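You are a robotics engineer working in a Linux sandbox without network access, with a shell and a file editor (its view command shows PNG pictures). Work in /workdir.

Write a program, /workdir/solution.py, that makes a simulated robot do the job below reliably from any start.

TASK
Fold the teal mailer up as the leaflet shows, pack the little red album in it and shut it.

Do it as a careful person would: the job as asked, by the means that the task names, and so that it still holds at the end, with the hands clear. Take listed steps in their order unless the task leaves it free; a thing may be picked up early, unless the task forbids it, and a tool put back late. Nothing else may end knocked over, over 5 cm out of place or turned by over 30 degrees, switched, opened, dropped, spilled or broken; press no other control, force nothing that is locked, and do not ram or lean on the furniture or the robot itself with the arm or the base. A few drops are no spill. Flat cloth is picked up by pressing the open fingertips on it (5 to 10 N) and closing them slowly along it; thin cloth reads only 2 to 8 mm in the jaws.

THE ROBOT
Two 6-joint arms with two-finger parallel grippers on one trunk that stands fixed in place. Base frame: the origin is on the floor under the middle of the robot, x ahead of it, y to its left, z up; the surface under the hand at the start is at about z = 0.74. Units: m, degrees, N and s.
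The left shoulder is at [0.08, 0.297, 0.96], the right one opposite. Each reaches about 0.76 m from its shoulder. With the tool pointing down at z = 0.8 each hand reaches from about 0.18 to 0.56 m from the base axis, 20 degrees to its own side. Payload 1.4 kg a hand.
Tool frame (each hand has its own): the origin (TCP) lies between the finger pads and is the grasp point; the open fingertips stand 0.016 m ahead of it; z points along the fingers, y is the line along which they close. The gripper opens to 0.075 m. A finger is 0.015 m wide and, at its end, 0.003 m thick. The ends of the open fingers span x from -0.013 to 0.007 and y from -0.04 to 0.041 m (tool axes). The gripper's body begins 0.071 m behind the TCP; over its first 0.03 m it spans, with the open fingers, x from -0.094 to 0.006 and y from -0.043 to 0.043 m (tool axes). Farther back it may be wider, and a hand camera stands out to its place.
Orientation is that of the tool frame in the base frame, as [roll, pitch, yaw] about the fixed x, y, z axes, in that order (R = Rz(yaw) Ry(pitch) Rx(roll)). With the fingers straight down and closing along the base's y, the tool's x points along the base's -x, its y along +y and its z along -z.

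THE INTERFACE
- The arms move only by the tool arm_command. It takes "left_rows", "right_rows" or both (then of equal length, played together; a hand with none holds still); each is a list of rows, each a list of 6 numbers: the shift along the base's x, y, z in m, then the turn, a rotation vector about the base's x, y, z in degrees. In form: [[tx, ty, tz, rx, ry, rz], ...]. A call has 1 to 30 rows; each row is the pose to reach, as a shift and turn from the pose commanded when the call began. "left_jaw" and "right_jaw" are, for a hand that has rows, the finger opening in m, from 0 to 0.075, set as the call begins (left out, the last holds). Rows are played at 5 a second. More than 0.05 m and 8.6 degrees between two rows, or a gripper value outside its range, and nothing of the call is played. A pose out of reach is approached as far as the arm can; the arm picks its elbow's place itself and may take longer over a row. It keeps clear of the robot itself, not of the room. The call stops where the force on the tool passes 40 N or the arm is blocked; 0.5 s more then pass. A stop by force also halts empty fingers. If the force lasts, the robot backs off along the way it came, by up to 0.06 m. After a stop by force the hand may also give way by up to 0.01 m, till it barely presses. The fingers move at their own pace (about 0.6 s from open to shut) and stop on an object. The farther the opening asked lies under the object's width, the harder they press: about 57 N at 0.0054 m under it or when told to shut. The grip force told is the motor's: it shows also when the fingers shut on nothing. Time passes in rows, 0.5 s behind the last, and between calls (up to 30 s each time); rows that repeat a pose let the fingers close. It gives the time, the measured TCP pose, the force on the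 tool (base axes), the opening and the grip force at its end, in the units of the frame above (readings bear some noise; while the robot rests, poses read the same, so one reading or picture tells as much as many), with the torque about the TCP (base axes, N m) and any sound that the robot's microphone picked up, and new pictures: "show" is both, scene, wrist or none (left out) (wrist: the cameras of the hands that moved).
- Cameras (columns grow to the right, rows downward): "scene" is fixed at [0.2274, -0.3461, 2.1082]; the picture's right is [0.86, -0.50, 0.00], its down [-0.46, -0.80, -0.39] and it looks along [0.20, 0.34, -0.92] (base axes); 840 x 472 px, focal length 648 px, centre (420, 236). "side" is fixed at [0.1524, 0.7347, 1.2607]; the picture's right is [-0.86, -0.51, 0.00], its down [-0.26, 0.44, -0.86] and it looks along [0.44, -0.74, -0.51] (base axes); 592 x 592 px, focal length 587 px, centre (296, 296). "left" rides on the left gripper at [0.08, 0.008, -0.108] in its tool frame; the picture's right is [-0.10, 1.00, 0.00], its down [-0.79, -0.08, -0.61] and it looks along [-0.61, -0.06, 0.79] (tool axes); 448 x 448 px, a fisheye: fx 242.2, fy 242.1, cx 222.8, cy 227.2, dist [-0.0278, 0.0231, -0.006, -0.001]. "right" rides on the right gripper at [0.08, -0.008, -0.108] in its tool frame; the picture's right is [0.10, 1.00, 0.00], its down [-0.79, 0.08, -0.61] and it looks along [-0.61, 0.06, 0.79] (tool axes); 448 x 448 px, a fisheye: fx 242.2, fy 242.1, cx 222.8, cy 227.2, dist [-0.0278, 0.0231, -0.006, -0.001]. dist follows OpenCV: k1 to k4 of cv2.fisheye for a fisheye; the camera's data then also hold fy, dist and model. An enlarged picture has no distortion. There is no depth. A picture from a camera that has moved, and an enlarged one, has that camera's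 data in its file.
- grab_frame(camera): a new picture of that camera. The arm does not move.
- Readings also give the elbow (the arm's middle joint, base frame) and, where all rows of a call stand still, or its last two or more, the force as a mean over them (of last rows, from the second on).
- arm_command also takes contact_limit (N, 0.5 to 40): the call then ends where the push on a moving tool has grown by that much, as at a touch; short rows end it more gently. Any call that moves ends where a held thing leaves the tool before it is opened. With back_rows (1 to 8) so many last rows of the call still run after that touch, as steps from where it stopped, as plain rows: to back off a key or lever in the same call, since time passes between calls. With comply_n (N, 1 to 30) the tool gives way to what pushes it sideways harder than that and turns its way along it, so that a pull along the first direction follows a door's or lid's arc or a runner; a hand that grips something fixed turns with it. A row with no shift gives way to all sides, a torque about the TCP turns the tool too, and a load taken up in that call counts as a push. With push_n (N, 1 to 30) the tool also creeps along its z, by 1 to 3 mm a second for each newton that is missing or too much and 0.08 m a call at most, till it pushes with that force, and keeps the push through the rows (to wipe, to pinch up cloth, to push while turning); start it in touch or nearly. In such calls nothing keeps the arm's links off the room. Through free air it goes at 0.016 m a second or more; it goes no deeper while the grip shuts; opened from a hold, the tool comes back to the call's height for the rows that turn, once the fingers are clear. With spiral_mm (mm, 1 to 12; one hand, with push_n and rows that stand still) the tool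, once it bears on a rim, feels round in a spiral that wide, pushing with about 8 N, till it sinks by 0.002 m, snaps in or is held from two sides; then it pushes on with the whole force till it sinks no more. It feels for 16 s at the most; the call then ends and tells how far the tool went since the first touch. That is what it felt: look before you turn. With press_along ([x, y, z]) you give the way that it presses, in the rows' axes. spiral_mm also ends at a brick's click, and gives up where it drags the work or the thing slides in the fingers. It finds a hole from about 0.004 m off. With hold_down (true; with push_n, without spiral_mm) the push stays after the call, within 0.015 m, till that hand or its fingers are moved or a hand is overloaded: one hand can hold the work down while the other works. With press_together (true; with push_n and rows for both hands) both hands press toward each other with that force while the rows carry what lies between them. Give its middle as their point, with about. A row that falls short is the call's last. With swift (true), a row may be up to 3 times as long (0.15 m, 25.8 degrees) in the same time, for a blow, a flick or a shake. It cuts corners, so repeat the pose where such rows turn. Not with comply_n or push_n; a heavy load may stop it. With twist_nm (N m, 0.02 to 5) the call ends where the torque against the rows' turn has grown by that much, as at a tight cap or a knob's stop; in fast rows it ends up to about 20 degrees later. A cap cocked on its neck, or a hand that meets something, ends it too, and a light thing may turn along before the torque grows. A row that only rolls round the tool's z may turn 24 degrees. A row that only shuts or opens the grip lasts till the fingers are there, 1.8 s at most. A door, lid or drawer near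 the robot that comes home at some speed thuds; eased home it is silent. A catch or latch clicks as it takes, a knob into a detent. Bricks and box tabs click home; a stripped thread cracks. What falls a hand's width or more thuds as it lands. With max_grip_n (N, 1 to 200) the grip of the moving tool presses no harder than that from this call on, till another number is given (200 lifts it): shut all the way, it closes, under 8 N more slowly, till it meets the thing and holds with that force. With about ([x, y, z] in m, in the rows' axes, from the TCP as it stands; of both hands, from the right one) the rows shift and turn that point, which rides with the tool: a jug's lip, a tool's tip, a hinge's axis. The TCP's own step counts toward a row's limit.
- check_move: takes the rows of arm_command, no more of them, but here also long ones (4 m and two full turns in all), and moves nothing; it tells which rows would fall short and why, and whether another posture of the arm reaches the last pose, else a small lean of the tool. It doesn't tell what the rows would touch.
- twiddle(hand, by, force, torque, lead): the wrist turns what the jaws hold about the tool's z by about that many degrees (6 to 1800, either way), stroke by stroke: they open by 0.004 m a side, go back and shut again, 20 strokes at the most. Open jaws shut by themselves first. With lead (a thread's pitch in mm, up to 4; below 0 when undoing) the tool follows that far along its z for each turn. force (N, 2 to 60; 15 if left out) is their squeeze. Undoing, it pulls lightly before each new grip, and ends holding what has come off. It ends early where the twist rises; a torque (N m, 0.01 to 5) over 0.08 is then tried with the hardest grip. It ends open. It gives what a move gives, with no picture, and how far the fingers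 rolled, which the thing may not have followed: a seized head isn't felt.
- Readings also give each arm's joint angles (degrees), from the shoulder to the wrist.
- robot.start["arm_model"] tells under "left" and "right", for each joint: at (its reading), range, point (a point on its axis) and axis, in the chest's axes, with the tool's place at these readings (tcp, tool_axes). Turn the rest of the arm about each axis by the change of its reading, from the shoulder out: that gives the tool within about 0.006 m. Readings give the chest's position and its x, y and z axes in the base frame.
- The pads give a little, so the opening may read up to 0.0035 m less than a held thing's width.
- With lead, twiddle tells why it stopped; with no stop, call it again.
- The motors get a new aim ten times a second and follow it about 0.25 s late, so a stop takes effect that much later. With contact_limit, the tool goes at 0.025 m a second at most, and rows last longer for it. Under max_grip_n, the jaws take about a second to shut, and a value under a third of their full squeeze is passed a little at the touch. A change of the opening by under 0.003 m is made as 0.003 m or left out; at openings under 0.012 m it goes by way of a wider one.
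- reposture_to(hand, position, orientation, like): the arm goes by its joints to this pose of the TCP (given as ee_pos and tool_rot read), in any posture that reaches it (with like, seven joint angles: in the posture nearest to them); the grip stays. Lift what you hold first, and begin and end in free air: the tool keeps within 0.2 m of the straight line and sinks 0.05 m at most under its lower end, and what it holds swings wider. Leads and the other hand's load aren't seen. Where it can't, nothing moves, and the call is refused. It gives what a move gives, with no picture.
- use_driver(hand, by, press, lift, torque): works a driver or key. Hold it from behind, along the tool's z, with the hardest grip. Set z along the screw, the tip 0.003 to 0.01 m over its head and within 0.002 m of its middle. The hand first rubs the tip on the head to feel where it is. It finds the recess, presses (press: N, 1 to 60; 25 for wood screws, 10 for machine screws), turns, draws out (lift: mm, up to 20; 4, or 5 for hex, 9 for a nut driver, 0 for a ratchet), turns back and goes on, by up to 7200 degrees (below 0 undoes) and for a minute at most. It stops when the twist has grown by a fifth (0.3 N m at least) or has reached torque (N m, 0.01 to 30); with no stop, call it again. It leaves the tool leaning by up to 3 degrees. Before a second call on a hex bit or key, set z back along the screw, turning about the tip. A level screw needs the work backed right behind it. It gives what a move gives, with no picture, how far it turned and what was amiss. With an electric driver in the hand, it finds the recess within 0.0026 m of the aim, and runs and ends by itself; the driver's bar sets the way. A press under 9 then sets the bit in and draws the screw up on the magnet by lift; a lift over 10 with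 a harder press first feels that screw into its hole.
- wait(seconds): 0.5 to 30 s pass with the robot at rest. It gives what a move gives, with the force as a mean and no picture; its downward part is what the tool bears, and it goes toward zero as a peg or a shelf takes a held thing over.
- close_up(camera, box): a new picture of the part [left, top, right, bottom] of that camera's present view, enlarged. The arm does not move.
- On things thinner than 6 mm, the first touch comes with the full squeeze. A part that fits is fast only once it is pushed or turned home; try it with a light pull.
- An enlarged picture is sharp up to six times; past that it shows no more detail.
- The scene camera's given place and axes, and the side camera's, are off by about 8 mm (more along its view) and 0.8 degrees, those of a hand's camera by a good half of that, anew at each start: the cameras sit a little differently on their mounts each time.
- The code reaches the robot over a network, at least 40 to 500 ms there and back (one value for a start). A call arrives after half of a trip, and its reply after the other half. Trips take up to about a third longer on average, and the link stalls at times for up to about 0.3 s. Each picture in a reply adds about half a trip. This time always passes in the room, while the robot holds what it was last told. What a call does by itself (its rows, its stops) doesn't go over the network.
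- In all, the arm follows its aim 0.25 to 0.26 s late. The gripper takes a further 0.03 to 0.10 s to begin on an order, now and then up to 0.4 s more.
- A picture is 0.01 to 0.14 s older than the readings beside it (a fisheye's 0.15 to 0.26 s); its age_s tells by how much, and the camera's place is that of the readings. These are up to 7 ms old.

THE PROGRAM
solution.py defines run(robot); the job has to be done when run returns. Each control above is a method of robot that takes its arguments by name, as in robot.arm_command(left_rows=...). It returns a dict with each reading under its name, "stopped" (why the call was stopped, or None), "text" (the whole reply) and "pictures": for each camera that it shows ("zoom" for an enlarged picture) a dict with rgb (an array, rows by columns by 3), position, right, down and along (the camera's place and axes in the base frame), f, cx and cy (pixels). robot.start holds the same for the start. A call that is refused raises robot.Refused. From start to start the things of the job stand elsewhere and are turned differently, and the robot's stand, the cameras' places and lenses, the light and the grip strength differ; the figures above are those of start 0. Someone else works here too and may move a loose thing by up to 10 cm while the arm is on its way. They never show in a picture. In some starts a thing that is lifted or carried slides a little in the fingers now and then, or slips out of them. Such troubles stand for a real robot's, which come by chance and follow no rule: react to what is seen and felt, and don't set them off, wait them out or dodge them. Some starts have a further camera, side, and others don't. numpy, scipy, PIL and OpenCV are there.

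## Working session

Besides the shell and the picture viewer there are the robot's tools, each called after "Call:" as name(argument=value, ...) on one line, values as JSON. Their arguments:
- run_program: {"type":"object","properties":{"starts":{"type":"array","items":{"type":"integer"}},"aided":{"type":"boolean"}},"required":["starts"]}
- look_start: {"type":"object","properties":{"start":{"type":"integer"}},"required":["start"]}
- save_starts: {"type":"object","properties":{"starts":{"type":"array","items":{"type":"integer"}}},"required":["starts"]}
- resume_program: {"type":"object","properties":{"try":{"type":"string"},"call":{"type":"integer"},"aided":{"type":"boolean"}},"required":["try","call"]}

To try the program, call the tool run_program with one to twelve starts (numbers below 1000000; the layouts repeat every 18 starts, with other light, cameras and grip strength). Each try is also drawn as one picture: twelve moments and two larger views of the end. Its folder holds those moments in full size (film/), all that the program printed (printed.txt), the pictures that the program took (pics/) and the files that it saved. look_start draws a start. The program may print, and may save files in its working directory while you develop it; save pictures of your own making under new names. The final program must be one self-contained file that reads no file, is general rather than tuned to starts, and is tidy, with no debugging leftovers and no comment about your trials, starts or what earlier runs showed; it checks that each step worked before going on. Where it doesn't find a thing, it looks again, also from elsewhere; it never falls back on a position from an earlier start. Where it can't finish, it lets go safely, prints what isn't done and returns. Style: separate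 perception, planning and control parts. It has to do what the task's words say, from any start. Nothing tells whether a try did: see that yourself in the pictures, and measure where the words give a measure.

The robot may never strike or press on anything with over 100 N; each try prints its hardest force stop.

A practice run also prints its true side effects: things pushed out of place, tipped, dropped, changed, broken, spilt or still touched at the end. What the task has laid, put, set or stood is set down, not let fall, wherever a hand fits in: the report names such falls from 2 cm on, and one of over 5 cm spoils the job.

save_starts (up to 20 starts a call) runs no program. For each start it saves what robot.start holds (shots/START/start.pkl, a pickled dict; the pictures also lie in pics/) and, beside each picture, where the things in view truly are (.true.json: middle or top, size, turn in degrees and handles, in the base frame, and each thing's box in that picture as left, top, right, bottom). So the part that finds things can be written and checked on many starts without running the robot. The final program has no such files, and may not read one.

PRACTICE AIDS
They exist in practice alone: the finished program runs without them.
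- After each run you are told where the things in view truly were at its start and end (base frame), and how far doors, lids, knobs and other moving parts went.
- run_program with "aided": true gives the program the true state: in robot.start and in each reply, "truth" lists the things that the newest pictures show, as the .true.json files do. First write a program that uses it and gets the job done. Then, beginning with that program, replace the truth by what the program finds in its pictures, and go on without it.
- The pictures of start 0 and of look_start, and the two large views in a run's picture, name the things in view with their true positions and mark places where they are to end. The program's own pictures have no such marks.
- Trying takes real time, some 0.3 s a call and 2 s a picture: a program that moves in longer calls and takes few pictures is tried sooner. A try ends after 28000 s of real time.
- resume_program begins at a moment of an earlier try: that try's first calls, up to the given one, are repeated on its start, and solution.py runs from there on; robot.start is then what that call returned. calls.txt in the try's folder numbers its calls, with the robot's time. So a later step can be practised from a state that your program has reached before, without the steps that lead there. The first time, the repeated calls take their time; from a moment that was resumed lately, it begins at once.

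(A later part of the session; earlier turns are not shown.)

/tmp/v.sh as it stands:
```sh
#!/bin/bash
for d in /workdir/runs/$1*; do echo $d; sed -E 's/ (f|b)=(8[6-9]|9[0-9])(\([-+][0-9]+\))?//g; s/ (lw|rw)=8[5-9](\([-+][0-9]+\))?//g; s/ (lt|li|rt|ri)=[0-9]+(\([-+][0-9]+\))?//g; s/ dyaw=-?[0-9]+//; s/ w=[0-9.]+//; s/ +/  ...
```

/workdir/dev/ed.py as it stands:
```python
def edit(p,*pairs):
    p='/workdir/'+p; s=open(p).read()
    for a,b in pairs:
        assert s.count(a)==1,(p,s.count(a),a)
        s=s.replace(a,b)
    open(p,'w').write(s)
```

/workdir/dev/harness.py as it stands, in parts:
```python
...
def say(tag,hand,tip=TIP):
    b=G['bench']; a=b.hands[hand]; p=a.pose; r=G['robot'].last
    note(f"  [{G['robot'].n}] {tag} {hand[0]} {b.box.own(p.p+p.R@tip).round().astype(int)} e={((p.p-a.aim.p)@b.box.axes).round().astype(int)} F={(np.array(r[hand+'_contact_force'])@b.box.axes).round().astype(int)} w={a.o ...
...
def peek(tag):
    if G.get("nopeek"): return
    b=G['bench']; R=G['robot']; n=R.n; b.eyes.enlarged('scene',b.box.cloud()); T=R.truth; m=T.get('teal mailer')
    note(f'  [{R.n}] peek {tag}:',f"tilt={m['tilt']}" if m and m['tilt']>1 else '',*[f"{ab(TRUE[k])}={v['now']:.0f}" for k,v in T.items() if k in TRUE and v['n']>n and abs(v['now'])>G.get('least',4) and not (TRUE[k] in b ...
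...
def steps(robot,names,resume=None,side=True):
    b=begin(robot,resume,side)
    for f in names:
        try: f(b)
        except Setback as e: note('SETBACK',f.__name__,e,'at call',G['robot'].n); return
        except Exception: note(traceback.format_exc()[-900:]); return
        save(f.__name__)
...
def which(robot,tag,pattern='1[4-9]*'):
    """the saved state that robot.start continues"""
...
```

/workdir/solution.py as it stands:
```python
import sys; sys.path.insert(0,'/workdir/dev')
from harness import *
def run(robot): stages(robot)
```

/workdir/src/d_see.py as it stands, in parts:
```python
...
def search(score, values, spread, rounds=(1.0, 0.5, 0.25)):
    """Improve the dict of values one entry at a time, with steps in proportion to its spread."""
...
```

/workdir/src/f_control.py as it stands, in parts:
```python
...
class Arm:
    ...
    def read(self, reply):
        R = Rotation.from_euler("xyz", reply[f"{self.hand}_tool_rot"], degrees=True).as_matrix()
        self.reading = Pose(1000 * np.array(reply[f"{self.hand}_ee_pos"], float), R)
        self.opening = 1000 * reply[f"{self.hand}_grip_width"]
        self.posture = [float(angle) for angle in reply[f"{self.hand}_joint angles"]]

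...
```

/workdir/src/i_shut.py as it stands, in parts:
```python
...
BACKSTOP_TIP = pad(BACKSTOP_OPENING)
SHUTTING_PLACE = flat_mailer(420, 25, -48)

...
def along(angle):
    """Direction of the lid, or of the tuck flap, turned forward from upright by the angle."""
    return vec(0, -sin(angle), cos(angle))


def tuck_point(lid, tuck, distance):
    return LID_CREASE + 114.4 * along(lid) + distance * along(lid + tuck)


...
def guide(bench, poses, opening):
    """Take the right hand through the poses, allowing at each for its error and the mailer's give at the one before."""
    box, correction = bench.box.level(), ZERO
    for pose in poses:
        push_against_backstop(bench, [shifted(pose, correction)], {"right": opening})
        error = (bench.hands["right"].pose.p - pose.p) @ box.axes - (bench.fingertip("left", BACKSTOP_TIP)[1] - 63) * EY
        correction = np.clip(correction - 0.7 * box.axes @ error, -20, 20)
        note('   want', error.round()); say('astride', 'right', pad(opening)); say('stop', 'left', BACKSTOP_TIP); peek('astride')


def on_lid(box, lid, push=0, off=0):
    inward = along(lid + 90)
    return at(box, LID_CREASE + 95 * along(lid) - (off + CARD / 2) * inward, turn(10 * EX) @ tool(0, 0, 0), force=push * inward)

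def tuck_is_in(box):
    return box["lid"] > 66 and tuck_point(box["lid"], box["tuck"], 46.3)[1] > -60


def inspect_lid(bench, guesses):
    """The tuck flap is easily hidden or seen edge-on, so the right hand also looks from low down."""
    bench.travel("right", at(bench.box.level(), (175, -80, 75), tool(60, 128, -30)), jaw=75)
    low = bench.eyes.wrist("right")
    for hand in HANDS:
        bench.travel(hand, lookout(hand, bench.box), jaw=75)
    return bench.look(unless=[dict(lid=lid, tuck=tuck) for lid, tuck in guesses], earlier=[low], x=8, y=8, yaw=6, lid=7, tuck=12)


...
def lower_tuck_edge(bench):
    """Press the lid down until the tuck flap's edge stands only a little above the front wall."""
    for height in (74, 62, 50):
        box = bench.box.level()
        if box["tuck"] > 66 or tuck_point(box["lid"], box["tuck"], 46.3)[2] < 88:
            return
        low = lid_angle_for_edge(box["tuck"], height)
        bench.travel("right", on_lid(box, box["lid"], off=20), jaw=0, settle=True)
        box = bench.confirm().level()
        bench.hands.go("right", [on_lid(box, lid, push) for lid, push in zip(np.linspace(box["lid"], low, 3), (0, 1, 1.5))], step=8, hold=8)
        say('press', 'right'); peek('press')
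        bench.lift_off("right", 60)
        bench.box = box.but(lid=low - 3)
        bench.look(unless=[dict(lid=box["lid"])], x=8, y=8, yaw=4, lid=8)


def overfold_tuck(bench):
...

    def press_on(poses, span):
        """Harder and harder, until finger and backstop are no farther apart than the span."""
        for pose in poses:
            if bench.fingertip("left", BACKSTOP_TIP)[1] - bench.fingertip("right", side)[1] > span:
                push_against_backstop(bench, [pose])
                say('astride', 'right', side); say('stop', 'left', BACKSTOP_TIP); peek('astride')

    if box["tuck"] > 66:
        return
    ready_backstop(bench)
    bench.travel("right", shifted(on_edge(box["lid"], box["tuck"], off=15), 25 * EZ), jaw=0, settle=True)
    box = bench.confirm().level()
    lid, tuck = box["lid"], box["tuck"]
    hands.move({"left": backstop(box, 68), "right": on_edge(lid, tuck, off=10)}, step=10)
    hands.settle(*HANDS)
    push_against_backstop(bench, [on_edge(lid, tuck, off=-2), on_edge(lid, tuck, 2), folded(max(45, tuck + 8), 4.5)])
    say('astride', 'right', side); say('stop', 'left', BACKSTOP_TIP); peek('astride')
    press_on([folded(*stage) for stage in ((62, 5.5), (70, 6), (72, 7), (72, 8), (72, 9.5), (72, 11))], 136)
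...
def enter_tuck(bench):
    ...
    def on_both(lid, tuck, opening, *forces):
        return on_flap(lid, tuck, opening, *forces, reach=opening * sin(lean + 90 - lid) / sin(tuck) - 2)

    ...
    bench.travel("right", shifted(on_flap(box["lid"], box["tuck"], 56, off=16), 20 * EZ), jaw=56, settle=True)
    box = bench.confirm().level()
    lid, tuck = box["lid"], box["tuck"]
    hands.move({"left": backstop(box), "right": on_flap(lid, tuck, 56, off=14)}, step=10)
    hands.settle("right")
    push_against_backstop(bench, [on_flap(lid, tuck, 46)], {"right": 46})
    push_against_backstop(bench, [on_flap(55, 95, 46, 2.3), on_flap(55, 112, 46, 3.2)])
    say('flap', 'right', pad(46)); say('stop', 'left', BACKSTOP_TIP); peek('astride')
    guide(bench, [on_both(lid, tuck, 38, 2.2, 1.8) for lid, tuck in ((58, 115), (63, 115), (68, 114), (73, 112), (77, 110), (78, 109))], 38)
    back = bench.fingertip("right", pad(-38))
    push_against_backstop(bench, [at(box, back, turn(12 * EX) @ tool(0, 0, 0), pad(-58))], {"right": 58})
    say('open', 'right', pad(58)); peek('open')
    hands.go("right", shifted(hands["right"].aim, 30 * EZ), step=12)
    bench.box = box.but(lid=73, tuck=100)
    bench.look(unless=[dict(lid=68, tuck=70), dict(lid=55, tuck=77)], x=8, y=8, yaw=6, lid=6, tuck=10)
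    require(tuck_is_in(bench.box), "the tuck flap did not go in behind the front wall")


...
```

```bash
cd /workdir; python dev/build.py; cp solution.py /tmp/solution_167.py; wc -l solution.py; /tmp/v.sh 167_start435 | sed -n '/=== bend_tuck done/,$p' | head -120 | cut -c1-120
```

```text
2092 lines; longest 154 ; unused: []
2092 solution.py
=== bend_tuck done at call 565
 look [425 24] -49 z1 p0 r0 n614 b1 | dxy=[2 1] tilt=0 l=76 t=28
 astride r [ -1 -89 71] e=[-1 1 2] F=[ 1 -7 1] stop l [-2 63 45]  l=72 t=43
 astride r [ -1 -82 70] e=[-1 0 1] F=[ 0 -8 1] stop l [-2 64 45]  tilt=2 l=72 t=53
 astride r [ -1 -75 71] e=[-1 3 1] F=[ 0 -8 0] stop l [-2 65 45]  tilt=4 l=70 t=64
 astride r [ -2 -66 75] e=[-2 10 5] F=[ 1 -8 1] stop l [-2 65 45]  tilt=3 l=64 t=79
 astride r [ -1 -56 71] e=[0 0 1] F=[ 0 -1 0] stop l [-2 66 45]  l=61 t=94
 astride r [ 0 -47 70] e=[ 0 -6 0] F=[ 0 -2 -1] stop l [-2 66 45]  l=60 t=107
 astride r [ 0 -34 66] e=[ 0 -5 -4] F=[ 1 -2 2] stop l [-1 66 45]  l=60 t=121
 astride r [ 0 -30 70] e=[0 0 0] F=[ 0 -2 1] stop l [-1 66 45]  l=58 t=126
 look [429 26] -48 z0 p-0 r-0 n639 b1 | dxy=[3 0] tilt=0 l=49 t=70
=== overfold_tuck done at call 595
 look [429 25] -48 z0 p-0 r-0 n610 b2 | dxy=[ 2 -1] tilt=0 l=49 t=70
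 flap r [ 1 -40 92] e=[0 3 4] F=[-1 -5 2] stop l [-1 64 52]  l=54 t=106
 astride r [ 1 -45 83] e=[ 0 -1 0] F=[ 1 -1 3] stop l [-1 65 52]  l=59 t=101
 astride r [ 0 -47 75] e=[ 0 -3 0] F=[ 0 -2 4] stop l [-1 65 52]  l=64 t=100
 astride r [ 1 -47 71] e=[ 1 -3 3] F=[ 0 -4 5] stop l [-1 65 52]  l=66 t=100
 astride r [ 1 -45 70] e=[ 1 0 10] F=[ 0 -5 11] stop l [ 0 67 51]  l=66 t=100
 astride r [ 1 -41 68] e=[ 1 5 19] F=[ 0 -7 14] stop l [ 1 70 51]  l=67 t=102
 astride r [ 2 -41 67] e=[ 2 8 27] F=[-1 -9 18] stop l [ 1 70 51]  l=67 t=102
 open r [ 1 -62 75] e=[-2 2 3] F=[ 0 -3 0]  l=66 t=69
 look [435 32] -48 z0 p-0 r-0 n477 b2 | dxy=[ 1 -1] tilt=0 l=65 t=69
SETBACK enter_tuck the tuck flap did not go in behind the front wall
 look [438 37] -48 z-0 p-0 r0 n323 b11 | dxy=[4 4] tilt=0 l=65(-4) t=69
=== recover done at call 637
 look [435 35] -48 z1 p0 r-0 n821 b8 | dxy=[1 2] tilt=0 l=65 t=69
=== size_up_lid done at call 645
 look [436 33] -48 z0 p-0 r0 n536 b2 | dxy=[2 0] tilt=0 l=65 t=69
 flap r [ -1 -51 87] e=[-1 -6 -2] F=[ 0 -7 2] stop l [-1 61 43]  l=65 t=93
 astride r [ 0 -53 78] e=[ 0 -8 -4] F=[ 0 -2 2] stop l [-1 62 43]  l=66 t=95
 astride r [ -1 -53 73] e=[ -1 -12 -5] F=[ 0 -6 2] stop l [ 0 64 43]  l=67 t=95
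 astride r [ 0 -53 73] e=[ -1 -14 -1] F=[ 0 -8 6] stop l [ 0 64 43]  l=67 t=95
 astride r [ 0 -51 71] e=[ -1 -13 7] F=[-1 -7 11] stop l [ 1 65 43]  l=67 t=95
 astride r [ 1 -43 70] e=[ 1 -6 17] F=[-2 -8 14] stop l [ 2 71 44]  l=67 t=97
 astride r [ 3 -43 69] e=[ 3 -5 27] F=[ -2 -11 17] stop l [ 2 71 44]  l=67 t=97
 ! 673 ['stopped in row 2 (right hand): the force on the tool passed its limit at 40 N (the readings are from after the 
SETBACK enter_tuck stopped in row 2 (right hand): the force on the tool passed its limit at 40 N (the readings are from 
 look [451 46] -47 z-1 p0 r0 n311 b11 | dxy=[4 6] tilt=0 l=68(-5) t=70
=== recover done at call 686
 look [448 43] -47 z1 p1 r-0 n780 b8 | dxy=[0 2] tilt=0 l=68 t=70
=== size_up_lid done at call 694
 look [449 41] -47 z0 p-0 r0 n531 b1 | dxy=[1 1] tilt=0 l=68 t=70
 flap r [ 0 -52 86] e=[ 0 -8 -3] F=[ 0 -7 1] stop l [-1 60 43]  l=67 t=90
 astride r [ -1 -54 76] e=[ -1 -10 -7] F=[ 0 -2 3] stop l [-1 62 43]  l=70 t=90
 astride r [ 0 -55 71] e=[ 0 -14 -9] F=[ 0 -6 2] stop l [ 0 63 43]  l=72 t=90
 astride r [ 1 -53 69] e=[ 0 -15 -8] F=[ 0 -7 3] stop l [ 1 65 43]  l=74 t=89
 astride r [ 1 -54 62] e=[ 1 -18 -8] F=[ 0 -7 3] stop l [ 1 66 43]  l=77 t=86
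 astride r [ 1 -53 58] e=[ 2 -19 -8] F=[ 0 -7 4] stop l [ 1 66 43]  l=78 t=85
 astride r [ 2 -52 56] e=[ 3 -20 -8] F=[ 1 -8 4] stop l [ 1 68 43]  l=79 t=84
 open r [ 1 -73 59] e=[-1 0 1] F=[ 1 -3 0]  l=75 t=69
 look [451 43] -46 z0 p0 r0 n491 b2 | dxy=[2 0] tilt=0 l=75 t=69
SETBACK enter_tuck the tuck flap did not go in behind the front wall
 travel left cost 3.0
 look [452 48] -46 z-1 p0 r0 n321 b10 | dxy=[3 5] tilt=0 l=75(+4) t=69
=== recover done at call 737
 look [450 44] -46 z1 p1 r-0 n822 b6 | dxy=[1 2] tilt=0 l=75 t=69
=== size_up_lid done at call 745
 look [451 43] -46 z0 p-0 r0 n551 b1 | dxy=[2 1] tilt=0 l=75 t=69
 flap r [ 1 -52 87] e=[ 1 -7 -1] F=[ 0 -7 1] stop l [-3 60 41]  l=70 t=69
 astride r [ 1 -53 77] e=[ 1 -9 -5] F=[-1 -2 3] stop l [-2 62 42]  l=76 t=69
 astride r [ 2 -55 69] e=[ 2 -14 -10] F=[ 2 -6 2] stop l [-2 63 42]  l=80 t=69
 astride r [ 2 -55 67] e=[ 4 -16 -10] F=[ 1 -7 2] stop l [-2 63 43]  l=81 t=69
 astride r [ 2 -55 61] e=[ 5 -18 -11] F=[ 1 -7 2] stop l [-2 63 43]  l=83 t=69
 astride r [ 2 -54 61] e=[ 6 -19 -7] F=[ 0 -7 4] stop l [-2 64 43]  l=84 t=68
 astride r [ 2 -54 59] e=[ 7 -19 -5] F=[ 0 -7 4] stop l [-1 64 43]  l=84 t=64
 open r [ 0 -76 59] e=[-2 -1 -1] F=[ 0 -4 0]  l=78 t=64
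 look [453 44] -45 z0 p0 r0 n493 b2 | dxy=[2 1] tilt=0 l=77 t=64
SETBACK enter_tuck the tuck flap did not go in behind the front wall
 look [453 48] -45 z-1 p-0 r0 n343 b7 | dxy=[2 4] tilt=0 l=75(+4) t=64
=== recover done at call 794
 look [452 45] -45 z1 p0 r-0 n785 b5 | dxy=[1 1] tilt=0 l=75 t=64
=== size_up_lid done at call 802
 look [453 44] -45 z0 p-0 r0 n544 b1 | dxy=[1 1] tilt=0 l=75 t=64
 astride r [ -1 -56 77] e=[ 0 21 6] F=[ 1 -2 -2] stop l [-3 59 44]  l=58 t=104
 astride r [ -1 -46 75] e=[ 0 10 5] F=[0 0 0] stop l [-2 60 44]  l=58 t=117
 astride r [ 0 -39 74] e=[0 2 3] F=[-1 0 -1] stop l [-2 60 44]  l=58 t=125
 astride r [ 0 -32 72] e=[ 0 -2 2] F=[ 1 -1 0] stop l [-2 60 44]  l=56 t=133
 look [453 43] -44 z0 p-0 r-0 n626 b1 | dxy=[3 1] tilt=0 l=47 t=76
=== overfold_tuck done at call 830
 look [453 44] -44 z1 p0 r-0 n619 b2 | dxy=[3 1] tilt=0 l=47 t=76
 flap r [ 3 -40 93] e=[2 3 5] F=[-1 -5 2] stop l [-2 61 46]  l=54 t=109
 astride r [ 3 -44 82] e=[ 3 -1 0] F=[ 1 -2 3] stop l [-2 63 45]  l=58 t=106
 astride r [ 2 -45 78] e=[4 0 3] F=[ 0 -1 5] stop l [-2 63 46]  l=60 t=107
 astride r [ 2 -47 71] e=[5 1 4] F=[ 1 -2 5] stop l [-2 63 46]  l=65 t=106
 astride r [ 2 -48 65] e=[6 3 6] F=[ 1 -3 3] stop l [-2 63 46]  l=69 t=106
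 astride r [ 2 -49 58] e=[7 4 7] F=[ 1 -1 3] stop l [-2 63 46]  l=74 t=103
 astride r [ 2 -50 56] e=[8 5 7] F=[ 1 -2 4] stop l [-2 63 46]  l=75 t=103
 open r [ 2 -72 63] e=[0 1 2] F=[-1 -2 0]  l=74 t=101
 look [456 45] -43 z0 p-0 r-0 n497 b1 | dxy=[2 0] tilt=0 l=74 t=101(+8)
=== enter_tuck done at call 858
 look [457 46] -43 z-0 p0 r-1 n442 b16 | dxy=[3 0] tilt=0 l=74 t=101(+8)
 press r [ -2 -42 50] e=[-2 -6 -7] F=[0 1 8]  l=92 t=88
 look [455 47] -43 z1 p0 r-0 n1035 b4 | dxy=[1 2] tilt=0 l=91 t=88(-4)
=== press_lid done at call 880
```

```bash
cd /workdir; cat > dev/en.py <<'EOF'
import sys,glob,re
for p in sys.argv[1:]:
  for d in sorted(glob.glob(f'/workdir/runs/{p}*')):
    s=open(d+'/notes.txt').read()
    for name,a,b in (('over','=== bend_tuck done','=== overfold_tuck|SETBACK'),('enter','=== overfold_tuck done','=== enter_tuck|SETBACK')):
        if a not in s: continue
        part=re.split(b,s.split(a)[1])[0]; out=[]
        for l in part.split('\n'):
            if 'peek' in l or ('look' in l):
                L,T=re.search(r' l=(-?\d+)',l),re.search(r' t=(-?\d+)',l)
                if L and T: out.append(('*' if 'look' in l else '')+f'{L[1]}/{T[1]}')
        z=re.findall(r'stop l \[\s*-?\d+\s+(\d+)\s+(\d+)\]',part)
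        print(d[-3:],name,' '.join(out),'| stop',z[-1] if z else '')
EOF
python dev/en.py 167 | sort -k2,2 -s; sed -n '/=== set_mailer_aside/,/=== pack_album/p' runs/167_start431/notes.txt | cut -c1-170;  sed -n '/=== fold_left_ears/,/=== fold_left_wall/p' runs/167_start437/notes.txt | cut -c1-190
```

```text
426 enter *49/73 55/111 60/105 63/108 66/114 70/119 71/120 72/119 72/102 *72/102 | stop ('66', '53')
427 enter *49/71 54/113 57/114 60/114 65/112 71/112 72/112 74/110 72/101 *72/101 | stop ('64', '48')
428 enter *49/77 53/111 58/108 59/108 66/109 70/109 73/108 75/107 74/101 *74/101 | stop ('64', '47')
429 enter *50/71 55/102 60/102 65/101 66/104 71/103 75/101 76/100 76/100 *75/100 | stop ('68', '46')
430 enter *47/72 53/110 56/108 63/106 67/106 71/105 76/101 77/101 77/100 *77/100 | stop ('65', '49')
431 enter *48/71 55/110 59/107 62/107 68/114 70/114 72/113 74/112 73/101 *73/101 | stop ('63', '49')
432 enter *49/72 52/113 57/109 61/108 66/110 70/109 74/108 76/107 74/101 *74/101 | stop ('64', '48')
433 enter *46/72 54/111 58/110 62/112 65/117 70/118 72/118 74/118 72/101 *72/101 | stop ('66', '51')
434 enter *49/74 54/108 59/103 66/101 66/102 66/102 80/98 80/98 79/98 *79/98 | stop ('73', '49')
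435 enter *49/70 54/106 59/101 64/100 66/100 66/100 67/102 67/102 66/69 *65/69 | stop ('70', '51')
436 enter *47/75 55/112 60/107 61/107 68/109 70/113 72/112 74/111 70/102 *70/102 | stop ('66', '47')
437 enter *47/72 49/109 56/102 62/100 66/100 66/100 67/102 79/99 79/98 *79/98 | stop ('67', '62')
426 over *74/27 73/44 72/52 71/59 68/70 55/108 56/116 58/120 58/130 *49/73 | stop ('62', '45')
427 over *73/32 69/54 66/69 65/78 63/95 61/112 60/125 59/131 *49/71 | stop ('64', '45')
428 over *74/27 73/40 73/50 72/56 63/80 61/95 60/110 60/125 59/130 58/136 *49/77 | stop ('66', '44')
429 over *74/30 72/48 70/63 67/74 66/86 62/101 61/118 60/121 58/128 *50/71 | stop ('66', '45')
430 over *74/32 68/51 66/64 63/76 62/88 60/105 59/120 57/124 56/127 *47/72 | stop ('65', '45')
431 over *74/29 72/44 70/58 69/66 62/80 58/100 58/110 58/124 57/126 *48/71 | stop ('63', '46')
432 over *74/32 72/45 68/62 64/75 60/88 57/107 60/115 59/126 57/131 *49/72 | stop ('64', '46')
433 over *74/37 66/57 62/76 61/87 60/100 59/114 58/126 56/130 *46/72 | stop ('65', '45')
434 over *76/28 73/43 73/53 71/63 66/80 62/94 62/107 61/121 60/124 58/129 *49/74 | stop ('69', '46')
435 over *76/28 72/43 72/53 70/64 64/79 61/94 60/107 60/121 58/126 *49/70 | stop ('66', '45')
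436 over *74/28 74/45 73/54 72/61 67/72 57/105 56/114 57/119 57/128 56/131 *47/75 | stop ('66', '46')
437 over *76/36 66/60 63/74 61/97 60/110 59/126 57/132 *47/72 | stop ('65', '46')
=== set_mailer_aside done at call 419
  [421] album (array([ 611., -180.,  751.]), 15) (array([-1.3,  0.4]), 0)
  [424] album (array([ 609., -181.,  751.]), 14) (array([-2.6, -0.4]), -1)
  [426] pressed r [274 222  26] e=[1 0 2] F=[-1  0 10] w=0.0
  [427] drawn r [270 200  25] e=[1 1 1] F=[0 6 7] w=0.0
  [431] album (array([ 493., -160.,  751.]), 21) (array([-0.3,  0.3]), 0)
  [437] album (array([ 491., -161.,  751.]), 22) (array([-2.2, -1. ]), 1)
  [441] album r [254 106  10] e=[1 2 2] F=[-1  0  4] w=55.7
   ! 444 ['stopped in row 1 (right hand): the held thing left the tool; the commanded pose is now the measured one']
SETBACK pack_album stopped in row 1 (right hand): the held thing left the tool; the commanded pose is now the measured one
  [452] look [384  91] -89 z0 p-1 r0 n611 b3 | dxy=[-1  1] dyaw=0 tilt=0 f=89 li=87(+3) b=89
=== recover done at call 452
  [457] look [384  90] -89 z0 p-0 r0 n707 b4 | dxy=[-1  1] dyaw=0 tilt=0 f=89 li=87(+3) b=89
  [458] album None 
   album in box None
  [460] album (array([ 484., -162.,  751.]), 22) (array([ 1., -1.]), 0)
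  [465] album (array([ 482., -162.,  751.]), 23) (array([-0.8, -0.4]), 1)
  [468] album r [254  95   9] e=[1 1 2] F=[ 0 -1  0] w=0.0
SETBACK pack_album the album was missed
  [476] look [384  91] -89 z0 p-0 r0 n613 b3 | dxy=[-1  1] dyaw=0 tilt=0 f=89 li=87(+3) b=89
=== recover done at call 476
  [478] album (array([ 404., -219.,  751.]), 22) (array([ 0.6, -0. ]), 0)
  [481] album (array([ 402., -219.,  751.]), 22) (array([-0.6,  0. ]), 0)
  [483] pressed r [311  12  23] e=[ 1 -2  0] F=[0 0 8] w=0.0
  [484] drawn r [301  27  23] e=[ 2 -4  0] F=[ 2 -4  5] w=0.0
  [488] album (array([ 500., -160.,  751.]), 26) (array([-0.5,  0.9]), 0)
  [492] album (array([ 500., -162.,  751.]), 27) (array([-1.2, -0.6]), 1)
  [498] album r [252 112  10] e=[-2  0  1] F=[-1  1  4] w=55.7
  [506] look [384  90] -89 z0 p-1 r0 n684 b3 | dxy=[-1  1] dyaw=0 tilt=0 f=89 b=89
  [510] above r [ 4  2 79] e=[-1  1  0] F=[ 3 -2 -2] w=55.7
  [511] peek above:  f=89 li=87 b=89
  [515] look [384  91] -89 z1 p-0 r0 n588 b18 | dxy=[-1  1] dyaw=0 tilt=0 f=89 li=87(+3) b=89
  [516] down r [ 8  1 14] e=[ 3 -4 -3] F=[1 0 7] w=55.7
  [523] look [384  91] -89 z1 p-0 r0 n661 b14 | dxy=[-1  1] dyaw=0 tilt=0 f=89 li=87(+3) b=89
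  [524] album (array([385.,  82., 754.]), 0) (array([-1.2,  1.5]), 0)
   album in box (array([ 8.,  1., 13.]), np.float64(-0.8403487345247669))
=== pack_album done at call 524
=== fold_left_ears done at call 215
  [219] peek nudged: tilt=9 lbe=87 lt=17 b=92 lfe=86 f=90
  [224] look [377  32] -93 z0 p0 r0 n662 b2 | dxy=[2 0] dyaw=0 tilt=1 lbe=87 lt=17(+3) b=83 lfe=86 f=82
  [233] look [378  32] -93 z2 p1 r-1 n681 b6 | dxy=[1 0] dyaw=0 tilt=2 lbe=87 lo=19 lt=31 li=7 b=81(+3) lfe=86 f=92
  [238] look [378  31] -93 z1 p0 r-0 n723 b11 | dxy=[1 0] dyaw=0 tilt=0 lbe=87 lo=72(-3) lt=29(+6) li=6 b=81 lfe=88 f=90
=== raise done at call 240
  [242] peek over:  lbe=94 lo=90 lt=73 li=12 b=82 lfe=90 f=90
  [244] peek mid:  lbe=95 lo=90 lt=83 li=32 b=83 lfe=90 f=90
  [245] down l [-75  -9  22] e=[1 4 6] F=[-1 -2  3] w=42.1
  [246] peek down:  lbe=94 lo=90 lt=90 li=46 b=84 lfe=90 f=90
  [247] squeeze l [-88  -9  24] e=[-1  3  7] F=[-1  1  0] w=8.6
  [248] peek squeeze:  lbe=90 lo=90 lt=69 li=111 b=86 lfe=90 f=90
   ! 249 ['heard: click, click']
  [249] lever l [-92 -10  21] e=[-3  2  5] F=[-4  1 17] w=14.9
  [250] peek lever:  lbe=90 lo=90 lt=80 li=100 b=86 lfe=90 f=90
  [258] look [378  31] -93 z-0 p-0 r0 n680 b8 | dxy=[2 0] dyaw=0 tilt=0 lt=80(+10) li=99(-9) b=88 f=90
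  [263] look [381  34] -93 z-0 p-0 r0 n703 b8 | dxy=[2 0] dyaw=0 tilt=0 lt=80(+10) li=99(-9) b=88 f=91
  [267] seat l [-88 -15  57] e=[-1 -2 -1] F=[ 0  0 14] w=0.0
  [268] peek seat:  lt=83 li=96 b=88 f=92
  [269] seat l [-87 -16  55] e=[ 0 -3 -3] F=[-1 -1 22] w=0.0
  [270] peek seat:  lt=94 li=86 b=88 f=92
  [274] seat l [-87 -16  55] e=[-2 -4 -2] F=[ 0 -1 15] w=0.0
  [275] peek seat:  lt=94 li=86 b=88 f=92
  [276] seat l [-88 -18  54] e=[-3 -6 -4] F=[-1  0 23] w=0.0
  [277] peek seat:  lt=94 li=86 b=88 f=92
   ! 280 ['stopped in row 4 (left hand): the force on the tool passed its limit at 40 N (the readings are from after the stop); the commanded pose is now the mea']
SETBACK fold_left_wall stopped in row 4 (left hand): the force on the tool passed its limit at 40 N (the readings are from after the stop); the commanded pose is now the measured one
  [289] look [363  30] -91 z3 p3 r3 n442 b11 | dxy=[0 2] dyaw=1 tilt=8 lt=93(-3) li=86(+4) b=88(+4) f=91
=== recover done at call 289
  [294] look [366  29] -91 z7 p6 r0 n751 b7 | dxy=[2 1] dyaw=0 tilt=7 lt=93(-3) li=86(+4) b=88 f=90
  [299] look [370  33] -91 z-0 p-0 r0 n685 b7 | dxy=[2 1] dyaw=0 tilt=0 lt=93(-3) li=86(+4) b=88 f=91
  [304] seat l [-90 -15  56] e=[-2 -3 -2] F=[ 0 -2 12] w=0.0
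  [305] peek seat:  lt=93 li=86 b=88 f=91
  [306] seat l [-90 -16  54] e=[-3 -4 -3] F=[ 1  0 23] w=0.0
  [307] peek seat:  lt=93 li=86 b=88 f=91
  [313] seat l [-88 -16  55] e=[-3 -4 -2] F=[-1 -1 14] w=0.0
  [314] peek seat:  lt=93 li=86 b=88 f=92
  [315] seat l [-88 -17  54] e=[-3 -5 -3] F=[ 0  0 21] w=0.0
  [316] peek seat:  lt=93 li=86 b=88 f=92
  [319] seat l [-91 -16  56] e=[-2 -4 -2] F=[ 0 -1 16] w=0.0
  [320] peek seat:  lt=93 li=86 b=88 f=92
  [321] seat l [-91 -17  55] e=[-2 -4 -3] F=[ 0 -1 21] w=0.0
  [322] peek seat:  lt=93 li=86 b=88 f=92
  [328] look [369  32] -91 z-0 p-1 r0 n676 b7 | dxy=[2 0] dyaw=1 tilt=0 lt=93(-3) li=86(+4) b=88 f=92
=== fold_left_wall done at call 328
```

```bash
cd /workdir; python - <<'EOF'
import sys; sys.path.insert(0,'dev')
from ed import edit
edit('src/i_shut.py',
('''    """Take the right hand through the poses, allowing at each for its error and the mailer's give at the one before."""''',
 '''    """Take the right hand down through the poses, allowing at each for its error and the mailer's give at the one before.

    Tells whether it got through without being held up.
    """'''),
('''say('astride', 'right', pad(opening)); say('stop', 'left', BACKSTOP_TIP); peek('astride')

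''','''say('astride', 'right', pad(opening)); say('stop', 'left', BACKSTOP_TIP); peek('astride')
        if error[2] > 13:
            return False
    return True

'''),
('''    guide(bench, [on_both(lid, tuck, 38, 2.2, 1.8) for lid, tuck in ((58, 115), (63, 115), (68, 114), (73, 112), (77, 110), (78, 109))], 38)
''','''    for more in (0, 8, 14):
        if guide(bench, [on_both(lid, tuck + more, 38, 2.2, 1.8) for lid, tuck in TUCKING], 38):
            break
'''),
('''SHUTTING_PLACE = ''','''TUCKING = (56, 122), (62, 122), (67, 121), (72, 118), (76, 114), (78, 111)
SHUTTING_PLACE = '''),
('''def inspect_lid(''','''def tuck_is_ready(box):
    """Folded far enough, under a lid that leaves room to guide it in, or in already."""
    return tuck_is_in(box) or box["tuck"] > 66 and box["lid"] < 56


def inspect_lid('''),
('''if box["tuck"] > 66 or tuck_point(box["lid"], box["tuck"], 46.3)[2] < 88:''','''if tuck_is_ready(box) or tuck_point(box["lid"], box["tuck"], 46.3)[2] < 88:'''),
('''    if box["tuck"] > 66:
        return
    ready_backstop''','''    if tuck_is_ready(box):
        return
    ready_backstop'''),
)
EOF
cat > solution.py <<'EOF'
import sys; sys.path.insert(0,'/workdir/dev')
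from harness import *
def run(robot):
    r=which(robot,'bend_tuck','159*')
    if r[1]==618: i_shut.TUCKING=[(l,t-18) for l,t in TUCKING]
    steps(robot,[lower_tuck_edge,overfold_tuck,enter_tuck,press_lid],resume=r)
EOF
```

```text
(no output)
```

Call:
resume_program(try="159_start424", call=618, aided=true)

```text
start 424: the program ran to its end; ended at 1117 s after 62 calls; force stops 0; side effects: none; picture: runs/168_start424/film.png
truly, at the start (base frame, m): teal mailer middle [0.318, 0.116, 0.741], turned -26.0 degrees; little red album middle [0.571, -0.074, 0.751], turned 17.0 degrees; teal mailer inside top [0.32, 0.12, 0.743], turned -26.0 degrees; teal mailer left lid wing middle [0.304, 0.314, 0.741], turned to 0.0 degrees (shut 90.0, open 0.0); teal mailer lid middle [0.394, 0.268, 0.741], turned to -0.0 degrees (shut 90.0, open 0.0); teal mailer back wall middle [0.356, 0.193, 0.741], turned to -0.0 degrees (shut 90.0, open 0.0); teal mailer tuck flap middle [0.429, 0.34, 0.741], turned to -0.0 degrees (shut 90.0, open 0.0); teal mailer left back ear middle [0.252, 0.243, 0.741], turned to 0.0 degrees (shut 90.0, open 0.0); teal mailer right lid wing middle [0.485, 0.224, 0.741], turned to 0.0 degrees (shut 90.0, open 0.0); teal mailer left outer wall middle [0.211, 0.17, 0.741], turned to -0.0 degrees (shut 90.0, open 0.0); teal mailer right back ear middle [0.459, 0.14, 0.741], turned to 0.0 degrees (shut 90.0, open 0.0); teal mailer left wall top middle [0.184, 0.183, 0.741], turned to 0.0 degrees (shut 90.0, open 0.0); teal mailer left inner wall middle [0.158, 0.196, 0.741], turned to 0.0 degrees (shut 90.0, open 0.0); teal mailer right outer wall middle [0.426, 0.063, 0.741], turned to -0.0 degrees (shut 90.0, open 0.0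); teal mailer front wall middle [0.28, 0.04, 0.741], turned to 0.0 degrees (shut 90.0, open 0.0); teal mailer left front ear middle [0.177, 0.092, 0.741], turned to -0.0 degrees (shut 90.0, open 0.0)
truly, at the end (base frame, m): teal mailer middle [0.433, 0.025, 0.741], turned -49.0 degrees; teal mailer back wall middle [0.478, 0.063, 0.768], turned to 90.6 degrees (shut 90.0, open 0.0); teal mailer tuck flap middle [0.385, -0.017, 0.814], turned to 70.7 degrees (shut 90.0, open 0.0); teal mailer lid middle [0.437, 0.028, 0.813], turned to 70.1 degrees (shut 90.0, open 0.0); teal mailer front wall middle [0.389, -0.013, 0.768], turned to 90.5 degrees (shut 90.0, open 0.0); teal mailer left back ear middle [0.399, 0.115, 0.766], turned to 89.5 degrees (shut 90.0, open 0.0); teal mailer left lid wing middle [0.377, 0.085, 0.796], turned to 88.1 degrees (shut 90.0, open 0.0); teal mailer left wall top middle [0.374, 0.093, 0.795], turned to 86.0 degrees (shut 90.0, open 0.0); teal mailer left inner wall middle [0.377, 0.09, 0.769], turned to 93.2 degrees (shut 90.0, open 0.0); teal mailer right lid wing middle [0.485, -0.04, 0.796], turned to 88.1 degrees (shut 90.0, open 0.0); teal mailer left outer wall middle [0.372, 0.096, 0.768], turned to 89.5 degrees (shut 90.0, open 0.0); teal mailer right wall top middle [0.492, -0.043, 0.794], turned to 91.0 degrees (shut 90.0, open 0.0); teal mailer right inner wall middle [0.49, -0.04, 0.768], turned to 88.2 degrees (shut 90.0, open 0.0); teal mailer right outer wall middle [0.494, -0.046, 0.768], turned to 89.5 degrees (shut 90.0, open 0.0); mailer leaflet middle [0.692, 0.454, 0.873], turned -45.0 degrees
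truly, parts that move: teal mailer left lid wing turns from 90 (shut) to 0 (open) degrees: 0 at the start, 0 to 88.3 on the way, 88.1 at the end; teal mailer lid turns from 90 (shut) to 0 (open) degrees: -0 at the start, -0 to 76.9 on the way, 70.1 at the end; teal mailer back wall turns from 90 (shut) to 0 (open) degrees: -0 at the start, -0 to 91.4 on the way, 90.6 at the end; teal mailer tuck flap turns from 90 (shut) to 0 (open) degrees: -0 at the start, -0 to 123.5 on the way, 70.7 at the end; teal mailer left back ear turns from 90 (shut) to 0 (open) degrees: 0 at the start, 0 to 89.5 on the way, 89.5 at the end; teal mailer right lid wing turns from 90 (shut) to 0 (open) degrees: 0 at the start, 0 to 88.2 on the way, 88.1 at the end; teal mailer left outer wall turns from 90 (shut) to 0 (open) degrees: -0 at the start, -0 to 89.5 on the way, 89.5 at the end; teal mailer right back ear turns from 90 (shut) to 0 (open) degrees: 0 at the start, 0 to 0 on the way, 0 at the end
```

Call:
resume_program(try="159_start416", call=584, aided=true)

```text
start 416: the program ran to its end; ended at 1089 s after 57 calls; force stops 0; side effects: swap box back is still touched; picture: runs/169_start416/film.png
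truly, at the start (base frame, m): teal mailer middle [0.348, 0.107, 0.741], turned -29.0 degrees; little red album middle [0.642, -0.091, 0.751], turned -81.0 degrees; teal mailer inside top [0.35, 0.111, 0.743], turned -29.0 degrees; teal mailer back wall middle [0.389, 0.182, 0.741], turned to -0.0 degrees (shut 90.0, open 0.0); teal mailer left back ear middle [0.286, 0.236, 0.741], turned to 0.0 degrees (shut 90.0, open 0.0); teal mailer left outer wall middle [0.243, 0.164, 0.741], turned to -0.0 degrees (shut 90.0, open 0.0); teal mailer lid middle [0.429, 0.256, 0.741], turned to -0.0 degrees (shut 90.0, open 0.0); teal mailer left lid wing middle [0.341, 0.306, 0.741], turned to 0.0 degrees (shut 90.0, open 0.0); teal mailer left wall top middle [0.216, 0.179, 0.741], turned to 0.0 degrees (shut 90.0, open 0.0); teal mailer left inner wall middle [0.191, 0.193, 0.741], turned to 0.0 degrees (shut 90.0, open 0.0); teal mailer right back ear middle [0.49, 0.126, 0.741], turned to 0.0 degrees (shut 90.0, open 0.0); teal mailer front wall middle [0.307, 0.032, 0.741], turned to 0.0 degrees (shut 90.0, open 0.0); teal mailer left front ear middle [0.206, 0.088, 0.741], turned to -0.0 degrees (shut 90.0, open 0.0); teal mailer right lid wing middle [0.519, 0.209, 0.741], turned to 0.0 degrees (shut 90.0, open 0.0); teal mailer right outer wall middle [0.453, 0.05, 0.741], turned to -0.0 degrees (shut 90.0, open 0.0); teal mailer tuck flap middle [0.467, 0.327, 0.741], turned to -0.0 degrees (shut 90.0, open 0.0)
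truly, at the end (base frame, m): teal mailer middle [0.422, 0.021, 0.741], turned -49.0 degrees; teal mailer tuck flap middle [0.378, -0.017, 0.832], turned to 74.5 degrees (shut 90.0, open 0.0); teal mailer back wall middle [0.466, 0.06, 0.768], turned to 90.6 degrees (shut 90.0, open 0.0); teal mailer lid middle [0.428, 0.026, 0.821], turned to 61.4 degrees (shut 90.0, open 0.0); teal mailer front wall middle [0.377, -0.018, 0.768], turned to 90.5 degrees (shut 90.0, open 0.0); teal mailer left back ear middle [0.387, 0.111, 0.766], turned to 89.5 degrees (shut 90.0, open 0.0); teal mailer right lid wing middle [0.474, -0.043, 0.805], turned to 87.8 degrees (shut 90.0, open 0.0); teal mailer left lid wing middle [0.365, 0.082, 0.805], turned to 87.8 degrees (shut 90.0, open 0.0); teal mailer left wall top middle [0.362, 0.089, 0.794], turned to 91.5 degrees (shut 90.0, open 0.0); teal mailer left inner wall middle [0.365, 0.086, 0.768], turned to 87.8 degrees (shut 90.0, open 0.0); teal mailer right wall top middle [0.481, -0.047, 0.794], turned to 92.5 degrees (shut 90.0, open 0.0); teal mailer left outer wall middle [0.36, 0.092, 0.768], turned to 89.5 degrees (shut 90.0, open 0.0); teal mailer right inner wall middle [0.479, -0.044, 0.768], turned to 86.7 degrees (shut 90.0, open 0.0); teal mailer right outer wall middle [0.483, -0.049, 0.768], turned to 89.5 degrees (shut 90.0, open 0.0); mailer leaflet middle [0.703, 0.446, 0.873], turned -44.0 degrees
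truly, parts that move: teal mailer back wall turns from 90 (shut) to 0 (open) degrees: -0 at the start, -0 to 91.4 on the way, 90.6 at the end; teal mailer left back ear turns from 90 (shut) to 0 (open) degrees: 0 at the start, 0 to 89.5 on the way, 89.5 at the end; teal mailer left outer wall turns from 90 (shut) to 0 (open) degrees: -0 at the start, -0 to 89.5 on the way, 89.5 at the end; teal mailer lid turns from 90 (shut) to 0 (open) degrees: -0 at the start, -0 to 76.6 on the way, 61.4 at the end; teal mailer left lid wing turns from 90 (shut) to 0 (open) degrees: 0 at the start, 0 to 88.3 on the way, 87.8 at the end; teal mailer left wall top turns from 90 (shut) to 0 (open) degrees: 0 at the start, 0 to 91.5 on the way, 91.5 at the end; teal mailer left inner wall turns from 90 (shut) to 0 (open) degrees: 0 at the start, 0 to 87.8 on the way, 87.8 at the end; teal mailer right back ear turns from 90 (shut) to 0 (open) degrees: 0 at the start, 0 to 0 on the way, 0 at the end
```

```bash
cd /workdir; for r in 168 169; do /tmp/v.sh $r | sed -n '/=== overfold/,$p'; done
```

```text
=== overfold_tuck done at call 652
 look [428 26] -49 z2 p1 r-0 n619 b1 | dxy=[2 0] tilt=0 l=46 t=71
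 flap r [ 0 -40 89] e=[-1 2 2] F=[ 0 -5 1] stop l [-1 62 46]  l=53 t=105
 astride r [ 1 -47 87] e=[ 0 0 -1] F=[1 2 0] stop l [-1 65 47]  l=55 t=95
 astride r [ 1 -51 76] e=[ 0 -3 -3] F=[ 1 -1 3] stop l [ 0 64 47]  l=63 t=90
 astride r [ 1 -52 73] e=[ 0 -3 -1] F=[ 1 -2 4] stop l [ 0 64 47]  l=65 t=90
 astride r [ 1 -52 65] e=[ 0 -2 -1] F=[0 0 3] stop l [ 0 64 47]  l=70 t=90
 astride r [ 1 -53 60] e=[ 0 -1 0] F=[ 0 -1 4] stop l [ 0 64 47]  l=73 t=90
 astride r [ 1 -54 58] e=[0 1 1] F=[ 0 -2 4] stop l [ 0 64 47]  l=74 t=88
 open r [ -2 -69 64] e=[-4 6 3] F=[-1 -1 0]  l=70 t=71
 look [429 27] -49 z0 p-0 r-1 n521 b1 | dxy=[ 1 -2] tilt=0 l=70 t=71
SETBACK enter_tuck the tuck flap did not go in behind the front wall at call 680
=== overfold_tuck done at call 612
 look [422 20] -49 z0 p1 r-0 n606 b1 | dxy=[ 0 -2] tilt=0 t=72 l=48
 flap r [ 0 -40 92] e=[0 2 3] F=[ 1 -5 2] stop l [ 2 65 50]  t=114 l=54
 astride r [ 0 -40 81] e=[-1 -2 -1] F=[-1 -1 3] stop l [ 2 65 50]  t=119 l=57
 astride r [ 0 -40 77] e=[-1 -2 2] F=[ 0 -3 4] stop l [ 2 65 50]  t=122 l=59
 astride r [ 0 -39 72] e=[-1 1 5] F=[-1 -3 3] stop l [ 2 65 50]  t=125 l=62
 astride r [ 0 -38 66] e=[-1 5 8] F=[ 0 -4 5] stop l [ 2 65 50]  t=127 l=66
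 astride r [ 0 -39 63] e=[-1 11 12] F=[0 1 3] stop l [ 2 65 50]  t=128 l=68
 astride r [ 0 -39 60] e=[-1 16 15] F=[-1 0 2] stop l [ 2 65 50]  t=128 l=69
 open r [ -1 -56 71] e=[-1 6 5] F=[ 1 -3 1]  t=99 l=63
 look [420 20] -49 z0 p-0 r-0 n484 b1 | dxy=[ 0 -2] tilt=0 t=74 l=61
SETBACK enter_tuck the tuck flap did not go in behind the front wall at call 641
```

```bash
cd /workdir; for r in 169_start416 168_start424 164_start416 167_start426 167_start433 167_start429 167_start430; do echo $r; sed -n '/=== \(overfold_tuck\|single\) done/,/open r/p' runs/$r/notes.txt | grep -E "want|astride r|peek astride" | sed -E 's/.*want /w/; s/.*astride r (\[[^]]*\]) e=\[[^]]*\] (F=\[[^]]*\]).*/\1\2/; s/.*peek.*/&/; s/.*peek.* (l=[0-9]+).* (t=[0-9]+).*/\1 \2;/; s/.*peek.* (t=[0-9]+).* (l=[0-9]+).*/\2 \1;/; s/ +/ /g; s/\. / /g; s/\.\]/]/' | tr '\n' ' ' | tr ';' '\n' | tail -n +2; echo; done; cat > /tmp/x.py <<'EOF'
import sys,os; os.chdir('/tmp'); sys.path.insert(0,'/workdir/dev')
from harness import *
for l,t in ((58, 115), (63, 115), (68, 114), (73, 112), (77, 110), (78, 109))+TUCKING:
    r=38*sin(26+90-l)/sin(t)-2; print(l,t,round(r),(tuck_point(l,t,r)-1.5*along(l+t+90)).round(),tuck_point(l,t,46.3).round())
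EOF
python /tmp/x.py
```

```text
169_start416
 w[-1 -4 -1] [ 0 -40 81]F=[-1 -1 3] l=57 t=119
 w[-1 -1 3] [ 0 -40 77]F=[ 0 -3 4] l=59 t=122
 w[-0 2 4] [ 0 -39 72]F=[-1 -3 3] l=62 t=125
 w[-0 5 4] [ 0 -38 66]F=[ 0 -4 5] l=66 t=127
 w[0 7 5] [ 0 -39 63]F=[0 1 3] l=68 t=128
 w[-0 7 5] [ 0 -39 60]F=[-1 0 2] l=69 t=128
 
168_start424
 w[-0 -2 -1] [ 1 -47 87]F=[1 2 0] l=55 t=95
 w[-0 -3 -3] [ 1 -51 76]F=[ 1 -1 3] l=63 t=90
 w[ 0 -1 1] [ 1 -52 73]F=[ 1 -2 4] l=65 t=90
 w[0 1 0] [ 1 -52 65]F=[0 0 3] l=70 t=90
 w[0 2 1] [ 1 -53 60]F=[ 0 -1 4] l=73 t=90
 w[0 2 2] [ 1 -54 58]F=[ 0 -2 4] l=74 t=88
 
164_start416
 w[-2 -2 -2] [ -2 -44 81]F=[ 1 -2 1] l=59 t=115
 w[-2 -1 4] [ -2 -45 79]F=[-1 -2 5] l=60 t=115
 w[-2 1 1] [ -2 -44 70]F=[-1 -4 5] l=66 t=120
 w[-1 2 4] [ -1 -45 66]F=[-1 -3 5] l=69 t=120
 w[-1 1 1] [ -1 -48 58]F=[-1 -3 5] l=75 t=119
 w[-1 2 1] [ -1 -48 57]F=[-2 -3 4] l=75 t=118
 
167_start426
 w[-0 -6 -2] [ -1 -44 81]F=[ 0 -1 4] l=60 t=105
 w[ 0 -5 -1] [ 0 -45 75]F=[-1 -6 3] l=63 t=108
 w[-0 0 1] [ 0 -42 70]F=[-1 -1 3] l=66 t=114
 w[-1 6 3] [ -1 -38 65]F=[ 0 -3 3] l=70 t=119
 w[-0 5 4] [ -1 -41 61]F=[1 1 0] l=71 t=120
 w[-0 5 4] [ -1 -42 59]F=[-1 0 2] l=72 t=119
 
167_start433
 w[ 1 -4 1] [ 1 -44 83]F=[-1 -2 3] l=58 t=110
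 w[ 0 -2 2] [ 1 -44 77]F=[ 0 -3 4] l=62 t=112
 w[0 2 2] [ 1 -42 70]F=[-1 -4 5] l=65 t=117
 w[1 3 2] [ 1 -43 64]F=[ 0 -2 4] l=70 t=118
 w[0 3 4] [ 1 -44 60]F=[-1 -3 4] l=72 t=118
 w[0 3 3] [ 0 -44 58]F=[ 0 -3 4] l=74 t=118
 
167_start429
 w[-1 -4 -1] [ -1 -43 80]F=[ 0 -2 3] l=60 t=102
 w[-1 -4 -2] [ -1 -45 72]F=[ 0 -2 3] l=65 t=101
 w[-1 -1 2] [ -1 -44 69]F=[-1 -3 4] l=66 t=104
 w[-1 0 1] [ 0 -44 62]F=[-1 -3 4] l=71 t=103
 w[-1 0 1] [ 0 -45 57]F=[-2 -2 4] l=75 t=101
 w[-0 0 0] [ 0 -46 55]F=[-1 -4 5] l=76 t=100
 
167_start430
 w[-1 -2 1] [ -1 -42 84]F=[ 1 -3 5] l=56 t=108
 w[-1 -3 -1] [ -1 -46 74]F=[-1 -2 4] l=63 t=106
 w[-1 -2 0] [ -1 -47 69]F=[-1 -3 5] l=67 t=106
 w[-1 -1 0] [ 0 -48 63]F=[ 0 -3 5] l=71 t=105
 w[-0 -2 -1] [ 0 -50 56]F=[-1 -4 4] l=76 t=101
 w[ 0 -2 -2] [ 1 -51 54]F=[ 0 -8 3] l=77 t=101
 
58 115 34 [  0. -44.  82.] [  0. -44.  69.]
63 115 31 [  0. -46.  75.] [  0. -45.  60.]
68 114 29 [  0. -48.  69.] [  0. -45.  51.]
73 112 26 [  0. -50.  62.] [  0. -46.  42.]
77 110 23 [  0. -51.  57.] [  0. -47.  35.]
78 109 23 [  0. -52.  56.] [  0. -47.  33.]
56 122 37 [  0. -39.  82.] [  0. -37.  72.]
62 122 34 [  0. -41.  74.] [  0. -39.  62.]
67 121 31 [  0. -43.  68.] [  0. -40.  54.]
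72 118 28 [  0. -46.  62.] [  0. -42.  45.]
76 114 25 [  0. -49.  58.] [  0. -44.  37.]
78 111 23 [  0. -51.  56.] [  0. -46.  33.]
```

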